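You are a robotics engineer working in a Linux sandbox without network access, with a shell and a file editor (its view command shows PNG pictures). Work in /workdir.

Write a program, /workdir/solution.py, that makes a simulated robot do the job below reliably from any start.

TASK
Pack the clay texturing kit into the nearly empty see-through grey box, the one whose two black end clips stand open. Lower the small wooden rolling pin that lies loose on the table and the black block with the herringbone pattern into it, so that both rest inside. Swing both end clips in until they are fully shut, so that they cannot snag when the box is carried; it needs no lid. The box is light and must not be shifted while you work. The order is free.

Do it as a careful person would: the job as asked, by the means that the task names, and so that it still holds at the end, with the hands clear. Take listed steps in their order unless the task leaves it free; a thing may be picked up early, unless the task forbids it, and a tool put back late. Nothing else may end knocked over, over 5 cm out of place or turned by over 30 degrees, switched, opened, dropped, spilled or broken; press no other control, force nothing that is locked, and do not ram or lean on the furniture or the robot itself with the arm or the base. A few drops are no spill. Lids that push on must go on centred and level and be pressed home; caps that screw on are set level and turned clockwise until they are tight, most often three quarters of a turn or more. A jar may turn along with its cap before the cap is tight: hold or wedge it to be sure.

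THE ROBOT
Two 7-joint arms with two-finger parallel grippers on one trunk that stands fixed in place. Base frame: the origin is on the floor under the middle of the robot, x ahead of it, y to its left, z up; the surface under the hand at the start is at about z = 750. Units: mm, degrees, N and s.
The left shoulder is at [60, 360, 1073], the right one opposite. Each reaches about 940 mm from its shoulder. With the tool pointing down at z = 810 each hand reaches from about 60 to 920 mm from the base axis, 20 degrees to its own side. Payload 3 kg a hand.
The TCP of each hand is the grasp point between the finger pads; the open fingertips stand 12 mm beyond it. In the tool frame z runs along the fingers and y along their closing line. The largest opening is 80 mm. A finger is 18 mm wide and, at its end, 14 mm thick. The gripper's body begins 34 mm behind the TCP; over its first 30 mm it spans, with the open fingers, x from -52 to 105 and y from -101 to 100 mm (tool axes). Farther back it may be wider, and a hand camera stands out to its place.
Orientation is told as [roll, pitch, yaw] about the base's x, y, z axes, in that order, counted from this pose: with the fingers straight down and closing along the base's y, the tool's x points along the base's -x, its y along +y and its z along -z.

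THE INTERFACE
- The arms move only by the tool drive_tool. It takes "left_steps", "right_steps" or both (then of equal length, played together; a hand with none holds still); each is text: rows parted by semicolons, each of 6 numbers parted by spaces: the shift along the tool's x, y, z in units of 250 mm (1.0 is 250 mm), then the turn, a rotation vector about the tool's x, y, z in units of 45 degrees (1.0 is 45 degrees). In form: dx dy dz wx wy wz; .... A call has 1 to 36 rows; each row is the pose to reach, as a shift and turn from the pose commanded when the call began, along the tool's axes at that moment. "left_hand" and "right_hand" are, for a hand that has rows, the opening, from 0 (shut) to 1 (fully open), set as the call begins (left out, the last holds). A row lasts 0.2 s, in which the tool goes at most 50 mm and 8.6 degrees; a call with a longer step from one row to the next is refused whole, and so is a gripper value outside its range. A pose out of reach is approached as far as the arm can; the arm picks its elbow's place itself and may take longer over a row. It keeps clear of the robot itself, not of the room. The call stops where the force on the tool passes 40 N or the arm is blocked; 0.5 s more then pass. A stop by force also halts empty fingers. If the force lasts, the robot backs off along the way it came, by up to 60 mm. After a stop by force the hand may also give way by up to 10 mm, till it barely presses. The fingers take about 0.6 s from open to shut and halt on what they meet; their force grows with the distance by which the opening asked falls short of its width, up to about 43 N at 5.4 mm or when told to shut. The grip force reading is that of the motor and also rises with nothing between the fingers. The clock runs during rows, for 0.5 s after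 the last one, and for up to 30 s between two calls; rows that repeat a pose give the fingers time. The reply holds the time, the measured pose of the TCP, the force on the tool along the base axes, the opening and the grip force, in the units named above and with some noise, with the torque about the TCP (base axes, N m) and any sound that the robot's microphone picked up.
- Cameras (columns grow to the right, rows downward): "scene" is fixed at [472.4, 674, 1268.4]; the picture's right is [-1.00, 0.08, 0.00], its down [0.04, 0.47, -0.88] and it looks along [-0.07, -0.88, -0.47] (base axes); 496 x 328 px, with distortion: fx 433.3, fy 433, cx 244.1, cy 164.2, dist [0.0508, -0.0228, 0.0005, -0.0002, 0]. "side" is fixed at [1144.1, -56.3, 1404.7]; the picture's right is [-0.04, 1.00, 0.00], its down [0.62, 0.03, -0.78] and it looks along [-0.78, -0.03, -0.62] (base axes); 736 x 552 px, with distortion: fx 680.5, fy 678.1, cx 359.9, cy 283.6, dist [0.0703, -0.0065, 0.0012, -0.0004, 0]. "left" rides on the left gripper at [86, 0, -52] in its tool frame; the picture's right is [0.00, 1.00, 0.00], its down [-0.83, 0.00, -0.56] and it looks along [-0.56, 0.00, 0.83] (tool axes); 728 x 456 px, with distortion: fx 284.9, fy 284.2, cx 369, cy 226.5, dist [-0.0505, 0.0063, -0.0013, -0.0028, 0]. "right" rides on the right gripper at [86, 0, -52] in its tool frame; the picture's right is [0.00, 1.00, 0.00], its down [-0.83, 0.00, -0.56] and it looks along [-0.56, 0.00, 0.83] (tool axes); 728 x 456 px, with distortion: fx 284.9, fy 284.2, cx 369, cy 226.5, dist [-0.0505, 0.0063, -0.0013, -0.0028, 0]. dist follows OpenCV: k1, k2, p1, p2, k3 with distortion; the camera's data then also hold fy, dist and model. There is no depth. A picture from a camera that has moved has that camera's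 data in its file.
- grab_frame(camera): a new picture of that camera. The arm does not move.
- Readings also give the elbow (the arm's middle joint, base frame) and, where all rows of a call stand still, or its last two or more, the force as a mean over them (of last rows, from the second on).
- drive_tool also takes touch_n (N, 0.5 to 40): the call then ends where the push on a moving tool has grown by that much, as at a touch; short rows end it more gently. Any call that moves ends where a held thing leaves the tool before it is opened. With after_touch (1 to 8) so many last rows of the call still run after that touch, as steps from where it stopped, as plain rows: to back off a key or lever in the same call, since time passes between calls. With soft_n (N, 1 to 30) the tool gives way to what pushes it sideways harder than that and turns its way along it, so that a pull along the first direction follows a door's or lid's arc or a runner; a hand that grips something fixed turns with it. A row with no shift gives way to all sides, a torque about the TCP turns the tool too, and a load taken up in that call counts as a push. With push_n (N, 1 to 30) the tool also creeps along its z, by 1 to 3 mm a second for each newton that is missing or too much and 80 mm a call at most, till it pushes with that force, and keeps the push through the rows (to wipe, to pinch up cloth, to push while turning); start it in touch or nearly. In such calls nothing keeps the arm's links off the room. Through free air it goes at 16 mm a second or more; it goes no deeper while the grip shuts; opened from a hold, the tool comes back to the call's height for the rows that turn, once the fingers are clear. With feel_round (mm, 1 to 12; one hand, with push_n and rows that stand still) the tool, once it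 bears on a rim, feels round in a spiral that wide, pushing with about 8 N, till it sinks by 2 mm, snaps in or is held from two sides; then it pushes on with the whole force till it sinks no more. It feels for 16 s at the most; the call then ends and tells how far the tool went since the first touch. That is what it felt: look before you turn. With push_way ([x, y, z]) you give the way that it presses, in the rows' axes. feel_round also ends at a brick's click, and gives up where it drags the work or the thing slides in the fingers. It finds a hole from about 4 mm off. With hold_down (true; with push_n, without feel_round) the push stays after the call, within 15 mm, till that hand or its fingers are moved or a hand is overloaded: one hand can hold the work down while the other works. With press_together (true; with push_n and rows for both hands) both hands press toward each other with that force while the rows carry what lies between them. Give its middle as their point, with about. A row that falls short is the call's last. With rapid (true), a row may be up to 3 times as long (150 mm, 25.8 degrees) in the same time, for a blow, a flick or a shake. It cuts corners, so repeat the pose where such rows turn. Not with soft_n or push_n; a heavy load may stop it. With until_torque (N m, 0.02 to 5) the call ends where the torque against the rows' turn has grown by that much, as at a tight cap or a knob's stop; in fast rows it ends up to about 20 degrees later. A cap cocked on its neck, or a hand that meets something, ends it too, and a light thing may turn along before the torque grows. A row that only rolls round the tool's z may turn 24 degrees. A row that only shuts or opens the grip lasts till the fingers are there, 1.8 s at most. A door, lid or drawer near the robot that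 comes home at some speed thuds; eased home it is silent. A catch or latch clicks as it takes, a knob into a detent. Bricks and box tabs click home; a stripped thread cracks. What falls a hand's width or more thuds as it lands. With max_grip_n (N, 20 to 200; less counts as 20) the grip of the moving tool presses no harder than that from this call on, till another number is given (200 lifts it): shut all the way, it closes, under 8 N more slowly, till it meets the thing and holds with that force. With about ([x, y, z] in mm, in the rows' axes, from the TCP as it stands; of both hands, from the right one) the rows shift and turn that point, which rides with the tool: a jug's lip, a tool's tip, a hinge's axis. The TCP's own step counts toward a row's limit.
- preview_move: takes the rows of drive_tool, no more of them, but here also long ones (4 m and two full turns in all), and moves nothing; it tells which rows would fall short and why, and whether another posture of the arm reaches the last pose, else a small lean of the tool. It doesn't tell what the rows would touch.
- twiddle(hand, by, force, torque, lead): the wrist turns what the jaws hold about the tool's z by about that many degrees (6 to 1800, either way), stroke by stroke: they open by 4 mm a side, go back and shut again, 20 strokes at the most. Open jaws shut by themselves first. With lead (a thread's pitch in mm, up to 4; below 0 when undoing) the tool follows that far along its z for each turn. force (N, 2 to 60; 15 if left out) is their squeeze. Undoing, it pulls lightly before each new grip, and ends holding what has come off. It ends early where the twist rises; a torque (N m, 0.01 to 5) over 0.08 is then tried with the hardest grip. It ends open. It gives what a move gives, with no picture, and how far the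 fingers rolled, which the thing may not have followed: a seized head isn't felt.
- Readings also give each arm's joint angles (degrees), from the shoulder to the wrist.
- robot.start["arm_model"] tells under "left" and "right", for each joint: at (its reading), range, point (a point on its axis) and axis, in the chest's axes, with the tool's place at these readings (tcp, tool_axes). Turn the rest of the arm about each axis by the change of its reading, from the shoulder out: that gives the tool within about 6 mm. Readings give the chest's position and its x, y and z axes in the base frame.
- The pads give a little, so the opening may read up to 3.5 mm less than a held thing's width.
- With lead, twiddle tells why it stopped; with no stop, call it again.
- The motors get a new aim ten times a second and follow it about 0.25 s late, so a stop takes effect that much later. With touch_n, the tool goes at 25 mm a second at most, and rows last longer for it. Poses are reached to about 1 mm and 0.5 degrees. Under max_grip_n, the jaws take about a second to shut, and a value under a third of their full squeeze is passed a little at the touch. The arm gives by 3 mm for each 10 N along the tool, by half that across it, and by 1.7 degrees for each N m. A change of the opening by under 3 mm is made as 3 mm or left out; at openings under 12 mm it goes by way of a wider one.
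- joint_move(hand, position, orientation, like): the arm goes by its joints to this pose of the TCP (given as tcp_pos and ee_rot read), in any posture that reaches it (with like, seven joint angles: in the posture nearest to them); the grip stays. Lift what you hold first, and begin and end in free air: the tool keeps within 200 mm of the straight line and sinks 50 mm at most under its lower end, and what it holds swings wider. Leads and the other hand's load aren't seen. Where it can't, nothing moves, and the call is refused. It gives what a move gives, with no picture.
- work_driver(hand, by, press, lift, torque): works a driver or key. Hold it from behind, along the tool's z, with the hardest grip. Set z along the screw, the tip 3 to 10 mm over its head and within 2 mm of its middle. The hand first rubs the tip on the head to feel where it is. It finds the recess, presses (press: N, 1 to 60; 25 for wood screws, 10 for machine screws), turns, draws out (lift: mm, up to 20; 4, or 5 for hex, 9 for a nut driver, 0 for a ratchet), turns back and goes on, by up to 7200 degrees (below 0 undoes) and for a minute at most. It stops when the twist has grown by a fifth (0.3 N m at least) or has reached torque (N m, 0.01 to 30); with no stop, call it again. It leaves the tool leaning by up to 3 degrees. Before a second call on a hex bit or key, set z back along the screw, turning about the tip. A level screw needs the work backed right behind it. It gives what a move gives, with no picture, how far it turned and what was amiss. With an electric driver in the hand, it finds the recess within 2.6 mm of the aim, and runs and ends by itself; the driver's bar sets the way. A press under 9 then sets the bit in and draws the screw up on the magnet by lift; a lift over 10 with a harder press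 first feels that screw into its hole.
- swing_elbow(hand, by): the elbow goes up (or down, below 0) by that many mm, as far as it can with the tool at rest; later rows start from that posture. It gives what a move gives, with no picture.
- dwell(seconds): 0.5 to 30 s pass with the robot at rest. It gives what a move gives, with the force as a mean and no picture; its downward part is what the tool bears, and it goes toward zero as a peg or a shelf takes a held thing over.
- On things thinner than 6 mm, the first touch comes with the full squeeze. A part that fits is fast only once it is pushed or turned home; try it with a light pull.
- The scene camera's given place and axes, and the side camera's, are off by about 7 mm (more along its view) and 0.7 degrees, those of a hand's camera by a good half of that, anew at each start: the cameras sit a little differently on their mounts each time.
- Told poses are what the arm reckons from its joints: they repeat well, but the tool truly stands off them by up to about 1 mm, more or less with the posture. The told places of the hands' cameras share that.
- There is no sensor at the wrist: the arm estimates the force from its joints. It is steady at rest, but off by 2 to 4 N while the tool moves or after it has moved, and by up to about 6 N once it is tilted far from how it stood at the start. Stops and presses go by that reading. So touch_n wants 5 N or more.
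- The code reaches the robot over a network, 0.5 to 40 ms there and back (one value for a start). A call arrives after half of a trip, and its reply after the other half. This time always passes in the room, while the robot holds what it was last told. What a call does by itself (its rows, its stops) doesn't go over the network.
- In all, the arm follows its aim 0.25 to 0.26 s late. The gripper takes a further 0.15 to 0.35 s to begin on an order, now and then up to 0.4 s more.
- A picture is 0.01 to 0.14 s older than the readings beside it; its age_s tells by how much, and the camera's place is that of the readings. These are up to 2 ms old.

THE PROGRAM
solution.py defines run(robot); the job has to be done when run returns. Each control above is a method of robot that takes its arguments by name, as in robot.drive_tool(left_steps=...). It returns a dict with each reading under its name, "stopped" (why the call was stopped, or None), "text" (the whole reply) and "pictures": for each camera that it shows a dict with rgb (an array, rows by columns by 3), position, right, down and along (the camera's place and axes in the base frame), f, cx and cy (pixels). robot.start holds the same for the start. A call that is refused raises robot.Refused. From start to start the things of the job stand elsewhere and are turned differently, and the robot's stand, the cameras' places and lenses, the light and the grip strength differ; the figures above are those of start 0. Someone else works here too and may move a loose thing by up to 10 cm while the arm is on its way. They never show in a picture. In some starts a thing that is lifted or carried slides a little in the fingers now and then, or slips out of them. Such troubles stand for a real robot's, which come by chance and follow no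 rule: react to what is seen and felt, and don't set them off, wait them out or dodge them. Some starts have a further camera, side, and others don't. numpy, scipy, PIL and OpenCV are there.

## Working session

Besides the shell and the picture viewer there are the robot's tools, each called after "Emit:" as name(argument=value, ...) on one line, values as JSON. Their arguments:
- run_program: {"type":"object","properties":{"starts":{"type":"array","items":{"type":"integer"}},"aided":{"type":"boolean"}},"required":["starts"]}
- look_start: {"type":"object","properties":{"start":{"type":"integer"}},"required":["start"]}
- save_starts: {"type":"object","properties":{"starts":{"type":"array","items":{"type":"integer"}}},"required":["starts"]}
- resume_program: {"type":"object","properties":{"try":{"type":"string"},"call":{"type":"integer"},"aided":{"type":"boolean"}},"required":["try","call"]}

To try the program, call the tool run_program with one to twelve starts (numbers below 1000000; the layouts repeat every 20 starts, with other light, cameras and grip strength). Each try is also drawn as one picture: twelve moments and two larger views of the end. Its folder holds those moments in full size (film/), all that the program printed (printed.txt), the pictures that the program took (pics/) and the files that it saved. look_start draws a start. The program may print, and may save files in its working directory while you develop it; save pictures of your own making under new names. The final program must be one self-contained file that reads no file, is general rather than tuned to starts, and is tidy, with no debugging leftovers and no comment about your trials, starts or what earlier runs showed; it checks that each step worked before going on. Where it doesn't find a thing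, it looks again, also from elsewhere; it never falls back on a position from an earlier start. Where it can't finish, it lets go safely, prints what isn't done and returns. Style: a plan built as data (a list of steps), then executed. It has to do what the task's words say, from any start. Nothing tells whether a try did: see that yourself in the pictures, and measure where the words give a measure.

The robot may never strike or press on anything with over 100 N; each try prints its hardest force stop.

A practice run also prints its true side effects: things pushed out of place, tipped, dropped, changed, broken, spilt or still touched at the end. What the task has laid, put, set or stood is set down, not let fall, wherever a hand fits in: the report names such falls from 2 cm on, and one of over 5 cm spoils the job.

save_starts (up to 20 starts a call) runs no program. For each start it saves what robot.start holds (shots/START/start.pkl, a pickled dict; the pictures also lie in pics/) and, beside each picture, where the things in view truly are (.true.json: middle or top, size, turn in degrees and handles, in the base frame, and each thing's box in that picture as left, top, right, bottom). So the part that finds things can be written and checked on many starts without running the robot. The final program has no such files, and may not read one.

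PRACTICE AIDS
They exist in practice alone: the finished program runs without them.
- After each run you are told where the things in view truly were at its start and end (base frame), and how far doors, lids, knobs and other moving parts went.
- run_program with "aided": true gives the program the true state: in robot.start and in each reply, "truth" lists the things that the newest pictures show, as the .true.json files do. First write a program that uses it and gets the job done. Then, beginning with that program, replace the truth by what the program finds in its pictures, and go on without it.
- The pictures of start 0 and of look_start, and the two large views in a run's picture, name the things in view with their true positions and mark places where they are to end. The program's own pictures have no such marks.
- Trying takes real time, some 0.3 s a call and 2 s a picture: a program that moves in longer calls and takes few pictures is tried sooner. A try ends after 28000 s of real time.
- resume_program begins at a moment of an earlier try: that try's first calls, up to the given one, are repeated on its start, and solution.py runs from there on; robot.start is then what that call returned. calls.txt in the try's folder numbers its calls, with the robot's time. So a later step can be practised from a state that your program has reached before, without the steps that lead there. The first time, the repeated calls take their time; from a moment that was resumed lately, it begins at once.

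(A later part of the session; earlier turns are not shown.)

Emit:
run_program(starts=[201,202,204,205,207,208,209,213,216,218])

```text
start 201: the program ran to its end; ended at 264 s after 150 calls; force stops 0; side effects: none; picture: runs/015_start201/film.png
truly, at the start (base frame, mm): thick wooden roller middle [840.0, -175.0, 766.0], turned -90.0 degrees; spares box middle [650.0, 50.0, 791.0], turned 0.0 degrees; black pattern block middle [670.0, -250.0, 786.0], turned -90.0 degrees; spares box front clip middle [650.0, -101.0, 821.0], turned to 60.4 degrees (shut 0.0, open 120.0); spares box back clip middle [650.0, 201.0, 821.0], turned to 60.4 degrees (shut 0.0, open 120.0); black kidney rib middle [640.0, 118.0, 756.0]
truly, at the end (base frame, mm): thick wooden roller middle [650.0, 59.0, 770.0], turned 0.0 degrees; spares box middle [650.0, 50.0, 791.0], turned 0.0 degrees; black pattern block middle [649.0, -5.0, 790.0], turned -180.0 degrees; spares box front clip middle [650.0, -88.0, 829.0], turned to 0.0 degrees (shut 0.0, open 120.0); spares box back clip middle [650.0, 188.0, 829.0], turned to 0.0 degrees (shut 0.0, open 120.0)
truly, parts that move: spares box front clip turns from 0 (shut) to 120 (open) degrees: 60.4 at the start, 0 to 60.4 on the way, 0 at the end; spares box back clip turns from 0 (shut) to 120 (open) degrees: 60.4 at the start, 0 to 60.5 on the way, 0 at the end; kitchen scale tare button slides from 0 (shut) to 2 (open) mm: -0 at the start, -0 to -0 on the way, -0 at the end; lilac turntable turns from 0 (shut) to 360 (open) degrees: -0 at the start, -0 to -0 on the way, -0 at the end
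done: find and measure the box
done: lay the rolling pin in the box
trying again: the right hand was stopped: stopped in row 6 (right hand): the held thing left the tool; the commanded pose is now the measured one
trying again: the right hand was stopped: stopped in row 6 (right hand): the held thing left the tool; the commanded pose is now the measured one
done: set the block in the box
done: shut the clip at the block's end
done: shut the clip at the other end
done: see that the rolling pin is still inside
done: see that the block is still inside
done: take the hands away

start 202: the program ran to its end; ended at 255 s after 143 calls; force stops 0; side effects: none; picture: runs/015_start202/film.png
truly, at the start (base frame, mm): thick wooden roller middle [790.0, -225.0, 766.0], turned -90.0 degrees; spares box middle [600.0, 0.0, 791.0], turned 0.0 degrees; black pattern block middle [620.0, -300.0, 786.0], turned -90.0 degrees; spares box front clip middle [600.0, -151.0, 821.0], turned to 60.4 degrees (shut 0.0, open 120.0); spares box back clip middle [600.0, 151.0, 821.0], turned to 60.4 degrees (shut 0.0, open 120.0); black kidney rib middle [590.0, 68.0, 756.0]; kitchen scale tare button middle [768.0, 69.0, 769.0], slid to -0.0 (shut 0.0, open 2.0)
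truly, at the end (base frame, mm): thick wooden roller middle [600.0, 9.0, 770.0], turned 1.0 degrees; spares box middle [600.0, 0.0, 791.0], turned 0.0 degrees; black pattern block middle [600.0, -56.0, 790.0], turned 0.0 degrees; spares box front clip middle [600.0, -138.0, 829.0], turned to 0.0 degrees (shut 0.0, open 120.0); spares box back clip middle [600.0, 138.0, 829.0], turned to 0.0 degrees (shut 0.0, open 120.0)
truly, parts that move: spares box front clip turns from 0 (shut) to 120 (open) degrees: 60.4 at the start, 0 to 60.4 on the way, 0 at the end; spares box back clip turns from 0 (shut) to 120 (open) degrees: 60.4 at the start, 0 to 60.5 on the way, 0 at the end; kitchen scale tare button slides from 0 (shut) to 2 (open) mm: -0 at the start, -0 to -0 on the way, -0 at the end; lilac turntable turns from 0 (shut) to 360 (open) degrees: -0 at the start, -0 to -0 on the way, -0 at the end
done: find and measure the box
done: lay the rolling pin in the box
trying again: the block is no longer where it was seen
trying again: the right hand was stopped: stopped in row 8 (right hand): the held thing left the tool; the commanded pose is now the measured one
done: set the block in the box
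done: shut the clip at the block's end
done: shut the clip at the other end
done: see that the rolling pin is still inside
done: see that the block is still inside
done: take the hands away

start 204: the program ran to its end; ended at 255 s after 145 calls; force stops 0; side effects: none; picture: runs/015_start204/film.png
truly, at the start (base frame, mm): thick wooden roller middle [640.0, -175.0, 766.0], turned -90.0 degrees; spares box middle [450.0, 50.0, 791.0], turned 0.0 degrees; black pattern block middle [470.0, -250.0, 786.0], turned -90.0 degrees; spares box front clip middle [450.0, -101.0, 821.0], turned to 60.4 degrees (shut 0.0, open 120.0); spares box back clip middle [450.0, 201.0, 821.0], turned to 60.4 degrees (shut 0.0, open 120.0); black paint cup middle [800.0, -230.0, 778.0], turned -90.0 degrees; kitchen scale tare button middle [618.0, 119.0, 769.0], slid to -0.0 (shut 0.0, open 2.0); leopard spotted pot middle [697.0, -537.0, 845.0], turned -90.0 degrees; kitchen scale middle [700.0, 180.0, 759.0], turned -86.0 degrees; rubber stamp middle [620.0, 430.0, 789.0], turned -90.0 degrees; blue paint cup middle [860.0, -140.0, 778.0], turned -90.0 degrees; mixing cup middle [770.0, -30.0, 778.0], turned -90.0 degrees; black kidney rib middle [440.0, 118.0, 756.0]; wooden stirring stick middle [650.0, 60.0, 754.0], turned 0.0 degrees; lilac turntable middle [689.0, -554.0, 782.0], turned to -0.0 degrees (shut 0.0, open 360.0); order ticket middle [740.0, 430.0, 751.0], its own corners [[675.0, 472.0, 750.0], [680.0, 382.0, 750.0], [805.0, 388.0, 750.0], [800.0, 478.0, 750.0]], 100% lying open
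truly, at the end (base frame, mm): thick wooden roller middle [451.0, 62.0, 770.0], turned 0.0 degrees; spares box middle [450.0, 50.0, 791.0], turned 0.0 degrees; black pattern block middle [449.0, -5.0, 790.0], turned -180.0 degrees; spares box front clip middle [450.0, -88.0, 829.0], turned to 0.0 degrees (shut 0.0, open 120.0); spares box back clip middle [450.0, 188.0, 829.0], turned to 0.0 degrees (shut 0.0, open 120.0); rubber stamp middle [620.0, 430.0, 789.0], turned -90.0 degrees; leopard spotted pot middle [697.0, -537.0, 845.0], turned -90.0 degrees; lilac turntable middle [689.0, -554.0, 782.0], turned to -0.0 degrees (shut 0.0, open 360.0); black kidney rib middle [440.0, 118.0, 756.0]
truly, parts that move: spares box front clip turns from 0 (shut) to 120 (open) degrees: 60.4 at the start, 0 to 60.4 on the way, 0 at the end; spares box back clip turns from 0 (shut) to 120 (open) degrees: 60.4 at the start, 0 to 60.5 on the way, 0 at the end; kitchen scale tare button slides from 0 (shut) to 2 (open) mm: -0 at the start, -0 to -0 on the way, -0 at the end; lilac turntable turns from 0 (shut) to 360 (open) degrees: -0 at the start, -0 to -0 on the way, -0 at the end
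done: find and measure the box
done: lay the rolling pin in the box
trying again: the block is no longer where it was seen
trying again: the right hand was stopped: stopped in row 7 (right hand): the held thing left the tool; the commanded pose is now the measured one
done: set the block in the box
done: shut the clip at the block's end
done: shut the clip at the other end
done: see that the rolling pin is still inside
done: see that the block is still inside
done: take the hands away

start 205: the program ran to its end; ended at 228 s after 128 calls; force stops 0; side effects: none; picture: runs/015_start205/film.png
truly, at the start (base frame, mm): thick wooden roller middle [790.0, -175.0, 766.0], turned -90.0 degrees; spares box middle [600.0, 50.0, 791.0], turned 0.0 degrees; black pattern block middle [620.0, -250.0, 786.0], turned -90.0 degrees; spares box front clip middle [600.0, -101.0, 821.0], turned to 60.4 degrees (shut 0.0, open 120.0); spares box back clip middle [600.0, 201.0, 821.0], turned to 60.4 degrees (shut 0.0, open 120.0); black kidney rib middle [590.0, 118.0, 756.0]; kitchen scale tare button middle [768.0, 119.0, 769.0], slid to -0.0 (shut 0.0, open 2.0)
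truly, at the end (base frame, mm): thick wooden roller middle [601.0, 60.0, 770.0], turned -1.0 degrees; spares box middle [600.0, 50.0, 791.0], turned 0.0 degrees; black pattern block middle [600.0, -5.0, 790.0], turned 0.0 degrees; spares box front clip middle [600.0, -88.0, 829.0], turned to 0.0 degrees (shut 0.0, open 120.0); spares box back clip middle [600.0, 188.0, 829.0], turned to 0.0 degrees (shut 0.0, open 120.0)
truly, parts that move: spares box front clip turns from 0 (shut) to 120 (open) degrees: 60.4 at the start, 0 to 60.4 on the way, 0 at the end; spares box back clip turns from 0 (shut) to 120 (open) degrees: 60.4 at the start, 0 to 60.5 on the way, 0 at the end; kitchen scale tare button slides from 0 (shut) to 2 (open) mm: -0 at the start, -0 to -0 on the way, -0 at the end; lilac turntable turns from 0 (shut) to 360 (open) degrees: -0 at the start, -0 to -0 on the way, -0 at the end
done: find and measure the box
done: lay the rolling pin in the box
trying again: the block is no longer where it was seen
done: set the block in the box
done: shut the clip at the block's end
done: shut the clip at the other end
done: see that the rolling pin is still inside
done: see that the block is still inside
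done: take the hands away

start 207: the program ran to its end; ended at 217 s after 118 calls; force stops 0; side effects: none; picture: runs/015_start207/film.png
truly, at the start (base frame, mm): thick wooden roller middle [840.0, -225.0, 766.0], turned -90.0 degrees; spares box middle [650.0, 0.0, 791.0], turned 0.0 degrees; black pattern block middle [670.0, -300.0, 786.0], turned -90.0 degrees; spares box front clip middle [650.0, -151.0, 821.0], turned to 60.4 degrees (shut 0.0, open 120.0); spares box back clip middle [650.0, 151.0, 821.0], turned to 60.4 degrees (shut 0.0, open 120.0); black kidney rib middle [640.0, 68.0, 756.0]; kitchen scale tare button middle [818.0, 69.0, 769.0], slid to -0.0 (shut 0.0, open 2.0); wooden stirring stick middle [850.0, 10.0, 754.0], turned 0.0 degrees; kitchen scale middle [900.0, 130.0, 759.0], turned -86.0 degrees
truly, at the end (base frame, mm): thick wooden roller middle [650.0, 9.0, 770.0], turned 0.0 degrees; spares box middle [650.0, 0.0, 791.0], turned 0.0 degrees; black pattern block middle [650.0, -55.0, 790.0], turned 180.0 degrees; spares box front clip middle [650.0, -138.0, 829.0], turned to 0.0 degrees (shut 0.0, open 120.0); spares box back clip middle [650.0, 138.0, 829.0], turned to 0.0 degrees (shut 0.0, open 120.0)
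truly, parts that move: spares box front clip turns from 0 (shut) to 120 (open) degrees: 60.4 at the start, 0 to 60.4 on the way, 0 at the end; spares box back clip turns from 0 (shut) to 120 (open) degrees: 60.4 at the start, 0 to 60.5 on the way, 0 at the end; kitchen scale tare button slides from 0 (shut) to 2 (open) mm: -0 at the start, -0 to -0 on the way, -0 at the end; lilac turntable turns from 0 (shut) to 360 (open) degrees: -0 at the start, -0 to -0 on the way, -0 at the end
done: find and measure the box
done: lay the rolling pin in the box
done: set the block in the box
done: shut the clip at the block's end
done: shut the clip at the other end
done: see that the rolling pin is still inside
done: see that the block is still inside
done: take the hands away

start 208: the program ran to its end; ended at 214 s after 121 calls; force stops 0; side effects: none; picture: runs/015_start208/film.png
truly, at the start (base frame, mm): thick wooden roller middle [790.0, -75.0, 766.0], turned -90.0 degrees; spares box middle [600.0, 150.0, 791.0], turned 0.0 degrees; black pattern block middle [620.0, -150.0, 786.0], turned -90.0 degrees; spares box front clip middle [600.0, -1.0, 821.0], turned to 60.4 degrees (shut 0.0, open 120.0); spares box back clip middle [600.0, 301.0, 821.0], turned to 60.4 degrees (shut 0.0, open 120.0); black kidney rib middle [590.0, 218.0, 756.0]; leopard spotted pot middle [847.0, -437.0, 845.0], turned -90.0 degrees; kitchen scale tare button middle [768.0, 219.0, 769.0], slid to -0.0 (shut 0.0, open 2.0); lilac turntable middle [839.0, -454.0, 782.0], turned to -0.0 degrees (shut 0.0, open 360.0)
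truly, at the end (base frame, mm): thick wooden roller middle [601.0, 159.0, 770.0], turned -1.0 degrees; spares box middle [600.0, 150.0, 791.0], turned 0.0 degrees; black pattern block middle [599.0, 94.0, 790.0], turned 180.0 degrees; spares box front clip middle [600.0, 12.0, 829.0], turned to 0.0 degrees (shut 0.0, open 120.0); spares box back clip middle [600.0, 288.0, 829.0], turned to 0.0 degrees (shut 0.0, open 120.0); blank tile middle [550.0, -600.0, 754.0], turned -90.0 degrees; black kidney rib middle [590.0, 218.0, 756.0]
truly, parts that move: spares box front clip turns from 0 (shut) to 120 (open) degrees: 60.4 at the start, 0 to 60.4 on the way, 0 at the end; spares box back clip turns from 0 (shut) to 120 (open) degrees: 60.4 at the start, 0 to 60.5 on the way, 0 at the end; kitchen scale tare button slides from 0 (shut) to 2 (open) mm: -0 at the start, -0 to -0 on the way, -0 at the end; lilac turntable turns from 0 (shut) to 360 (open) degrees: -0 at the start, -0 to -0 on the way, -0 at the end
done: find and measure the box
done: lay the rolling pin in the box
done: set the block in the box
done: shut the clip at the block's end
done: shut the clip at the other end
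done: see that the rolling pin is still inside
done: see that the block is still inside
done: take the hands away

start 209: the program ran to its end; ended at 214 s after 120 calls; force stops 0; side effects: none; picture: runs/015_start209/film.png
truly, at the start (base frame, mm): thick wooden roller middle [740.0, -75.0, 766.0], turned -90.0 degrees; spares box middle [550.0, 150.0, 791.0], turned 0.0 degrees; black pattern block middle [570.0, -150.0, 786.0], turned -90.0 degrees; spares box front clip middle [550.0, -1.0, 821.0], turned to 60.4 degrees (shut 0.0, open 120.0); spares box back clip middle [550.0, 301.0, 821.0], turned to 60.4 degrees (shut 0.0, open 120.0); black kidney rib middle [540.0, 218.0, 756.0]; kitchen scale tare button middle [718.0, 219.0, 769.0], slid to -0.0 (shut 0.0, open 2.0); rubber stamp middle [720.0, 530.0, 789.0], turned -90.0 degrees; kitchen scale middle [800.0, 280.0, 759.0], turned -86.0 degrees; wooden stirring stick middle [750.0, 160.0, 754.0], turned 0.0 degrees; leopard spotted pot middle [797.0, -437.0, 845.0], turned -90.0 degrees
truly, at the end (base frame, mm): thick wooden roller middle [551.0, 159.0, 770.0], turned 0.0 degrees; spares box middle [550.0, 150.0, 791.0], turned 0.0 degrees; black pattern block middle [550.0, 95.0, 790.0], turned -179.0 degrees; spares box front clip middle [550.0, 12.0, 829.0], turned to 0.0 degrees (shut 0.0, open 120.0); spares box back clip middle [550.0, 288.0, 829.0], turned to 0.0 degrees (shut 0.0, open 120.0); blank tile middle [500.0, -600.0, 754.0], turned -90.0 degrees; black kidney rib middle [540.0, 218.0, 756.0]
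truly, parts that move: spares box front clip turns from 0 (shut) to 120 (open) degrees: 60.4 at the start, 0 to 60.4 on the way, 0 at the end; spares box back clip turns from 0 (shut) to 120 (open) degrees: 60.4 at the start, 0 to 60.5 on the way, 0 at the end; kitchen scale tare button slides from 0 (shut) to 2 (open) mm: -0 at the start, -0 to -0 on the way, -0 at the end; lilac turntable turns from 0 (shut) to 360 (open) degrees: -0 at the start, -0 to -0 on the way, -0 at the end
done: find and measure the box
done: lay the rolling pin in the box
done: set the block in the box
done: shut the clip at the block's end
done: shut the clip at the other end
done: see that the rolling pin is still inside
done: see that the block is still inside
done: take the hands away

start 213: the program ran to its end; ended at 219 s after 121 calls; force stops 0; side effects: none; picture: runs/015_start213/film.png
truly, at the start (base frame, mm): thick wooden roller middle [690.0, -125.0, 766.0], turned -90.0 degrees; spares box middle [500.0, 100.0, 791.0], turned 0.0 degrees; black pattern block middle [520.0, -200.0, 786.0], turned -90.0 degrees; spares box front clip middle [500.0, -51.0, 821.0], turned to 60.4 degrees (shut 0.0, open 120.0); spares box back clip middle [500.0, 251.0, 821.0], turned to 60.4 degrees (shut 0.0, open 120.0); black kidney rib middle [490.0, 168.0, 756.0]; kitchen scale tare button middle [668.0, 169.0, 769.0], slid to -0.0 (shut 0.0, open 2.0); rubber stamp middle [670.0, 480.0, 789.0], turned -90.0 degrees; leopard spotted pot middle [747.0, -487.0, 845.0], turned -90.0 degrees; kitchen scale middle [750.0, 230.0, 759.0], turned -86.0 degrees; wooden stirring stick middle [700.0, 110.0, 754.0], turned 0.0 degrees; lilac turntable middle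 [739.0, -504.0, 782.0], turned to -0.0 degrees (shut 0.0, open 360.0); order ticket middle [790.0, 480.0, 751.0], its own corners [[725.0, 522.0, 750.0], [730.0, 432.0, 750.0], [855.0, 438.0, 750.0], [850.0, 528.0, 750.0]], 100% lying open; black paint cup middle [850.0, -180.0, 778.0], turned -90.0 degrees
truly, at the end (base frame, mm): thick wooden roller middle [501.0, 110.0, 770.0], turned -1.0 degrees; spares box middle [500.0, 100.0, 791.0], turned 0.0 degrees; black pattern block middle [500.0, 45.0, 790.0], turned -180.0 degrees; spares box front clip middle [500.0, -38.0, 829.0], turned to 0.0 degrees (shut 0.0, open 120.0); spares box back clip middle [500.0, 238.0, 829.0], turned to 0.0 degrees (shut 0.0, open 120.0); rubber stamp middle [670.0, 480.0, 789.0], turned -90.0 degrees; black kidney rib middle [490.0, 168.0, 756.0]; leopard spotted pot middle [747.0, -487.0, 845.0], turned -90.0 degrees; blank tile middle [450.0, -650.0, 754.0], turned -90.0 degrees
truly, parts that move: spares box front clip turns from 0 (shut) to 120 (open) degrees: 60.4 at the start, 0 to 60.4 on the way, 0 at the end; spares box back clip turns from 0 (shut) to 120 (open) degrees: 60.4 at the start, 0 to 60.6 on the way, 0 at the end; kitchen scale tare button slides from 0 (shut) to 2 (open) mm: -0 at the start, -0 to -0 on the way, -0 at the end; lilac turntable turns from 0 (shut) to 360 (open) degrees: -0 at the start, -0 to -0 on the way, -0 at the end
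done: find and measure the box
done: lay the rolling pin in the box
done: set the block in the box
done: shut the clip at the block's end
done: shut the clip at the other end
done: see that the rolling pin is still inside
done: see that the block is still inside
done: take the hands away

start 216: the program ran to its end; ended at 228 s after 125 calls; force stops 0; side effects: none; picture: runs/015_start216/film.png
truly, at the start (base frame, mm): thick wooden roller middle [640.0, -225.0, 766.0], turned -90.0 degrees; spares box middle [450.0, 0.0, 791.0], turned 0.0 degrees; black pattern block middle [470.0, -300.0, 786.0], turned -90.0 degrees; spares box front clip middle [450.0, -151.0, 821.0], turned to 60.4 degrees (shut 0.0, open 120.0); spares box back clip middle [450.0, 151.0, 821.0], turned to 60.4 degrees (shut 0.0, open 120.0); kitchen scale tare button middle [618.0, 69.0, 769.0], slid to -0.0 (shut 0.0, open 2.0); kitchen scale middle [700.0, 130.0, 759.0], turned -86.0 degrees; rubber stamp middle [620.0, 380.0, 789.0], turned -90.0 degrees; leopard spotted pot middle [697.0, -587.0, 845.0], turned -90.0 degrees; wooden stirring stick middle [650.0, 10.0, 754.0], turned 0.0 degrees; black kidney rib middle [440.0, 68.0, 756.0]; order ticket middle [740.0, 380.0, 751.0], its own corners [[675.0, 422.0, 750.0], [680.0, 332.0, 750.0], [805.0, 338.0, 750.0], [800.0, 428.0, 750.0]], 100% lying open
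truly, at the end (base frame, mm): thick wooden roller middle [452.0, 9.0, 770.0], turned 180.0 degrees; spares box middle [450.0, 0.0, 791.0], turned 0.0 degrees; black pattern block middle [450.0, -55.0, 790.0], turned 0.0 degrees; spares box front clip middle [450.0, -138.0, 829.0], turned to 0.0 degrees (shut 0.0, open 120.0); spares box back clip middle [450.0, 138.0, 829.0], turned to 0.0 degrees (shut 0.0, open 120.0); rubber stamp middle [620.0, 380.0, 789.0], turned -90.0 degrees; leopard spotted pot middle [697.0, -587.0, 845.0], turned -90.0 degrees
truly, parts that move: spares box front clip turns from 0 (shut) to 120 (open) degrees: 60.4 at the start, 0 to 60.4 on the way, 0 at the end; spares box back clip turns from 0 (shut) to 120 (open) degrees: 60.4 at the start, 0 to 60.5 on the way, 0 at the end; kitchen scale tare button slides from 0 (shut) to 2 (open) mm: -0 at the start, -0 to -0 on the way, -0 at the end; lilac turntable turns from 0 (shut) to 360 (open) degrees: -0 at the start, -0 to -0 on the way, -0 at the end
done: find and measure the box
done: lay the rolling pin in the box
trying again: the block is no longer where it was seen
done: set the block in the box
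done: shut the clip at the block's end
done: shut the clip at the other end
done: see that the rolling pin is still inside
done: see that the block is still inside
done: take the hands away

start 218: the program ran to its end; ended at 278 s after 160 calls; force stops 0; side effects: none; picture: runs/015_start218/film.png
truly, at the start (base frame, mm): thick wooden roller middle [840.0, -275.0, 766.0], turned -90.0 degrees; spares box middle [650.0, -50.0, 791.0], turned 0.0 degrees; black pattern block middle [670.0, -350.0, 786.0], turned -90.0 degrees; spares box front clip middle [650.0, -201.0, 821.0], turned to 60.4 degrees (shut 0.0, open 120.0); spares box back clip middle [650.0, 101.0, 821.0], turned to 60.4 degrees (shut 0.0, open 120.0); black kidney rib middle [640.0, 18.0, 756.0]; kitchen scale tare button middle [818.0, 19.0, 769.0], slid to -0.0 (shut 0.0, open 2.0); kitchen scale middle [900.0, 80.0, 759.0], turned -86.0 degrees; rubber stamp middle [820.0, 330.0, 789.0], turned -90.0 degrees; wooden stirring stick middle [850.0, -40.0, 754.0], turned 0.0 degrees
truly, at the end (base frame, mm): thick wooden roller middle [650.0, -40.0, 770.0], turned 1.0 degrees; spares box middle [650.0, -50.0, 791.0], turned 0.0 degrees; black pattern block middle [650.0, -105.0, 790.0], turned -180.0 degrees; spares box front clip middle [650.0, -188.0, 829.0], turned to 0.0 degrees (shut 0.0, open 120.0); spares box back clip middle [650.0, 88.0, 829.0], turned to 0.0 degrees (shut 0.0, open 120.0)
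truly, parts that move: spares box front clip turns from 0 (shut) to 120 (open) degrees: 60.4 at the start, 0 to 60.4 on the way, 0 at the end; spares box back clip turns from 0 (shut) to 120 (open) degrees: 60.4 at the start, 0 to 60.5 on the way, 0 at the end; kitchen scale tare button slides from 0 (shut) to 2 (open) mm: -0 at the start, -0 to -0 on the way, -0 at the end; lilac turntable turns from 0 (shut) to 360 (open) degrees: -0 at the start, -0 to -0 on the way, -0 at the end
done: find and measure the box
done: lay the rolling pin in the box
trying again: the block is no longer where it was seen
trying again: the right hand was stopped: stopped in row 6 (right hand): the held thing left the tool; the commanded pose is now the measured one
trying again: the right hand was stopped: stopped in row 7 (right hand): the held thing left the tool; the commanded pose is now the measured one
done: set the block in the box
done: shut the clip at the block's end
done: shut the clip at the other end
done: see that the rolling pin is still inside
done: see that the block is still inside
done: take the hands away
```

```bash
cd /workdir && cmp solution.py runs/015_start218/solution.py && cmp solution.py runs/014_start106/solution.py && echo "same file" 
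for d in runs/014_* runs/015_*; do echo "$d left=$(grep -c 'left the tool' $d/printed.txt) slid=$(grep -c 'slid' $d/printed.txt) moved=$(grep -c 'no longer where' $d/printed.txt) done=$(grep -c '^done' $d/printed.txt)"; done
python3 - <<'EOF'
from PIL import Image
ims=[Image.open(f'/workdir/runs/015_start{s}/film.png').crop((0,200,1280,400)) for s in (201,202,204,218)]
o=Image.new('RGB',(1280,800))
for i,im in enumerate(ims): o.paste(im,(0,200*i))
o.save('/workdir/dev/final_slips.png')
EOF
```

```text
same file
runs/014_start100 left=0 slid=1 moved=1 done=8
runs/014_start103 left=0 slid=0 moved=0 done=8
runs/014_start106 left=0 slid=0 moved=0 done=8
runs/014_start110 left=0 slid=0 moved=1 done=8
runs/014_start111 left=0 slid=0 moved=0 done=8
runs/014_start112 left=0 slid=0 moved=0 done=8
runs/014_start114 left=0 slid=0 moved=1 done=8
runs/014_start115 left=0 slid=0 moved=0 done=8
runs/014_start117 left=1 slid=0 moved=0 done=8
runs/014_start119 left=0 slid=0 moved=0 done=8
runs/015_start201 left=2 slid=0 moved=0 done=8
runs/015_start202 left=1 slid=0 moved=1 done=8
runs/015_start204 left=1 slid=0 moved=1 done=8
runs/015_start205 left=0 slid=0 moved=1 done=8
runs/015_start207 left=0 slid=0 moved=0 done=8
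runs/015_start208 left=0 slid=0 moved=0 done=8
runs/015_start209 left=0 slid=0 moved=0 done=8
runs/015_start213 left=0 slid=0 moved=0 done=8
runs/015_start216 left=0 slid=0 moved=1 done=8
runs/015_start218 left=2 slid=0 moved=1 done=8
```

View /workdir/runs/015_start218/film.png

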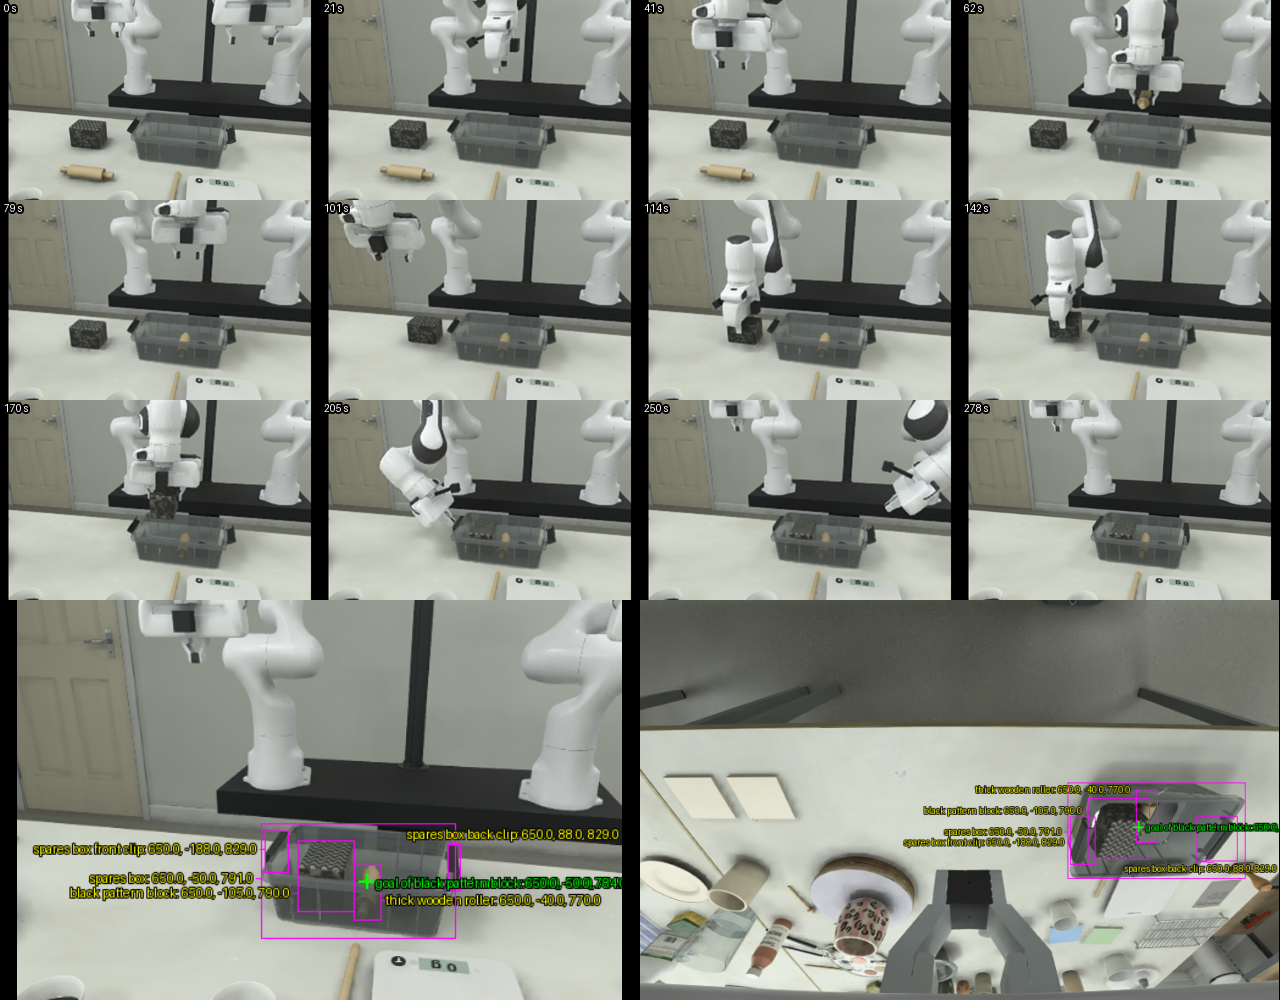

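View /workdir/dev/final_slips.png

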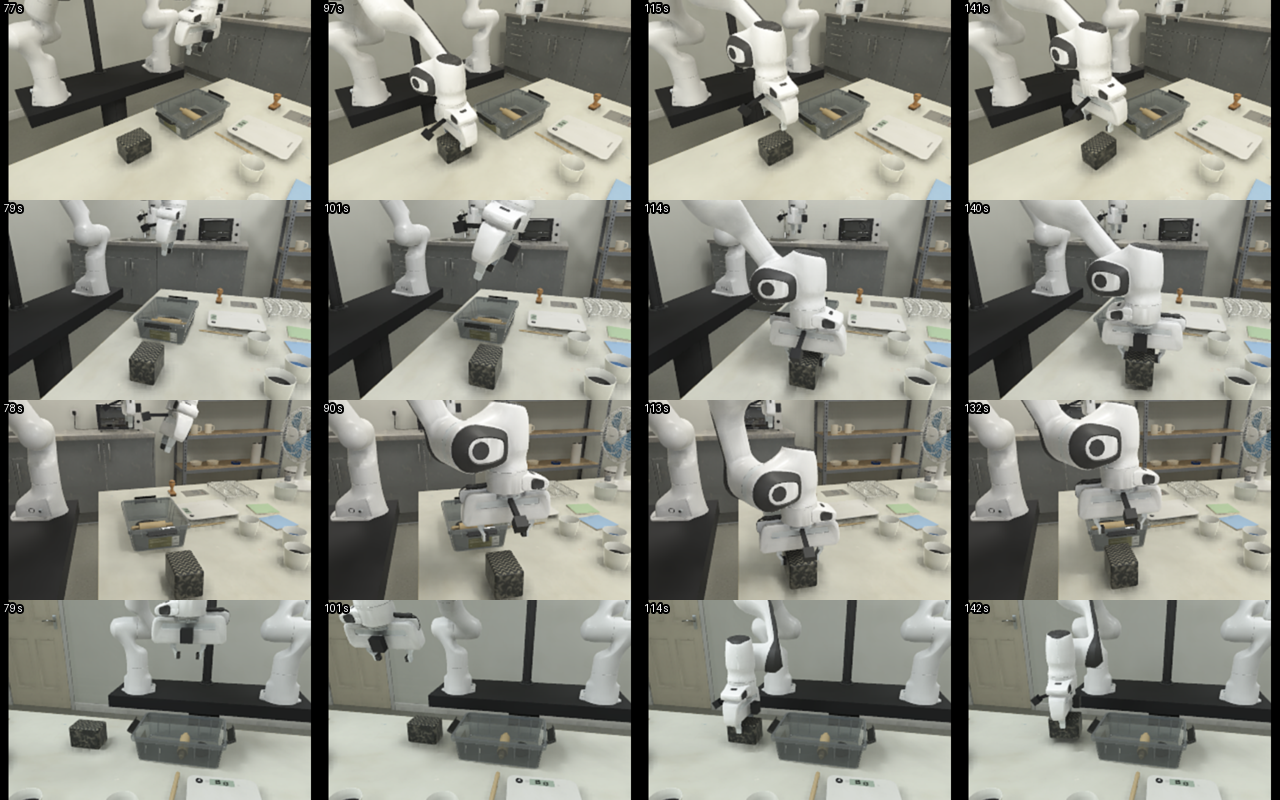

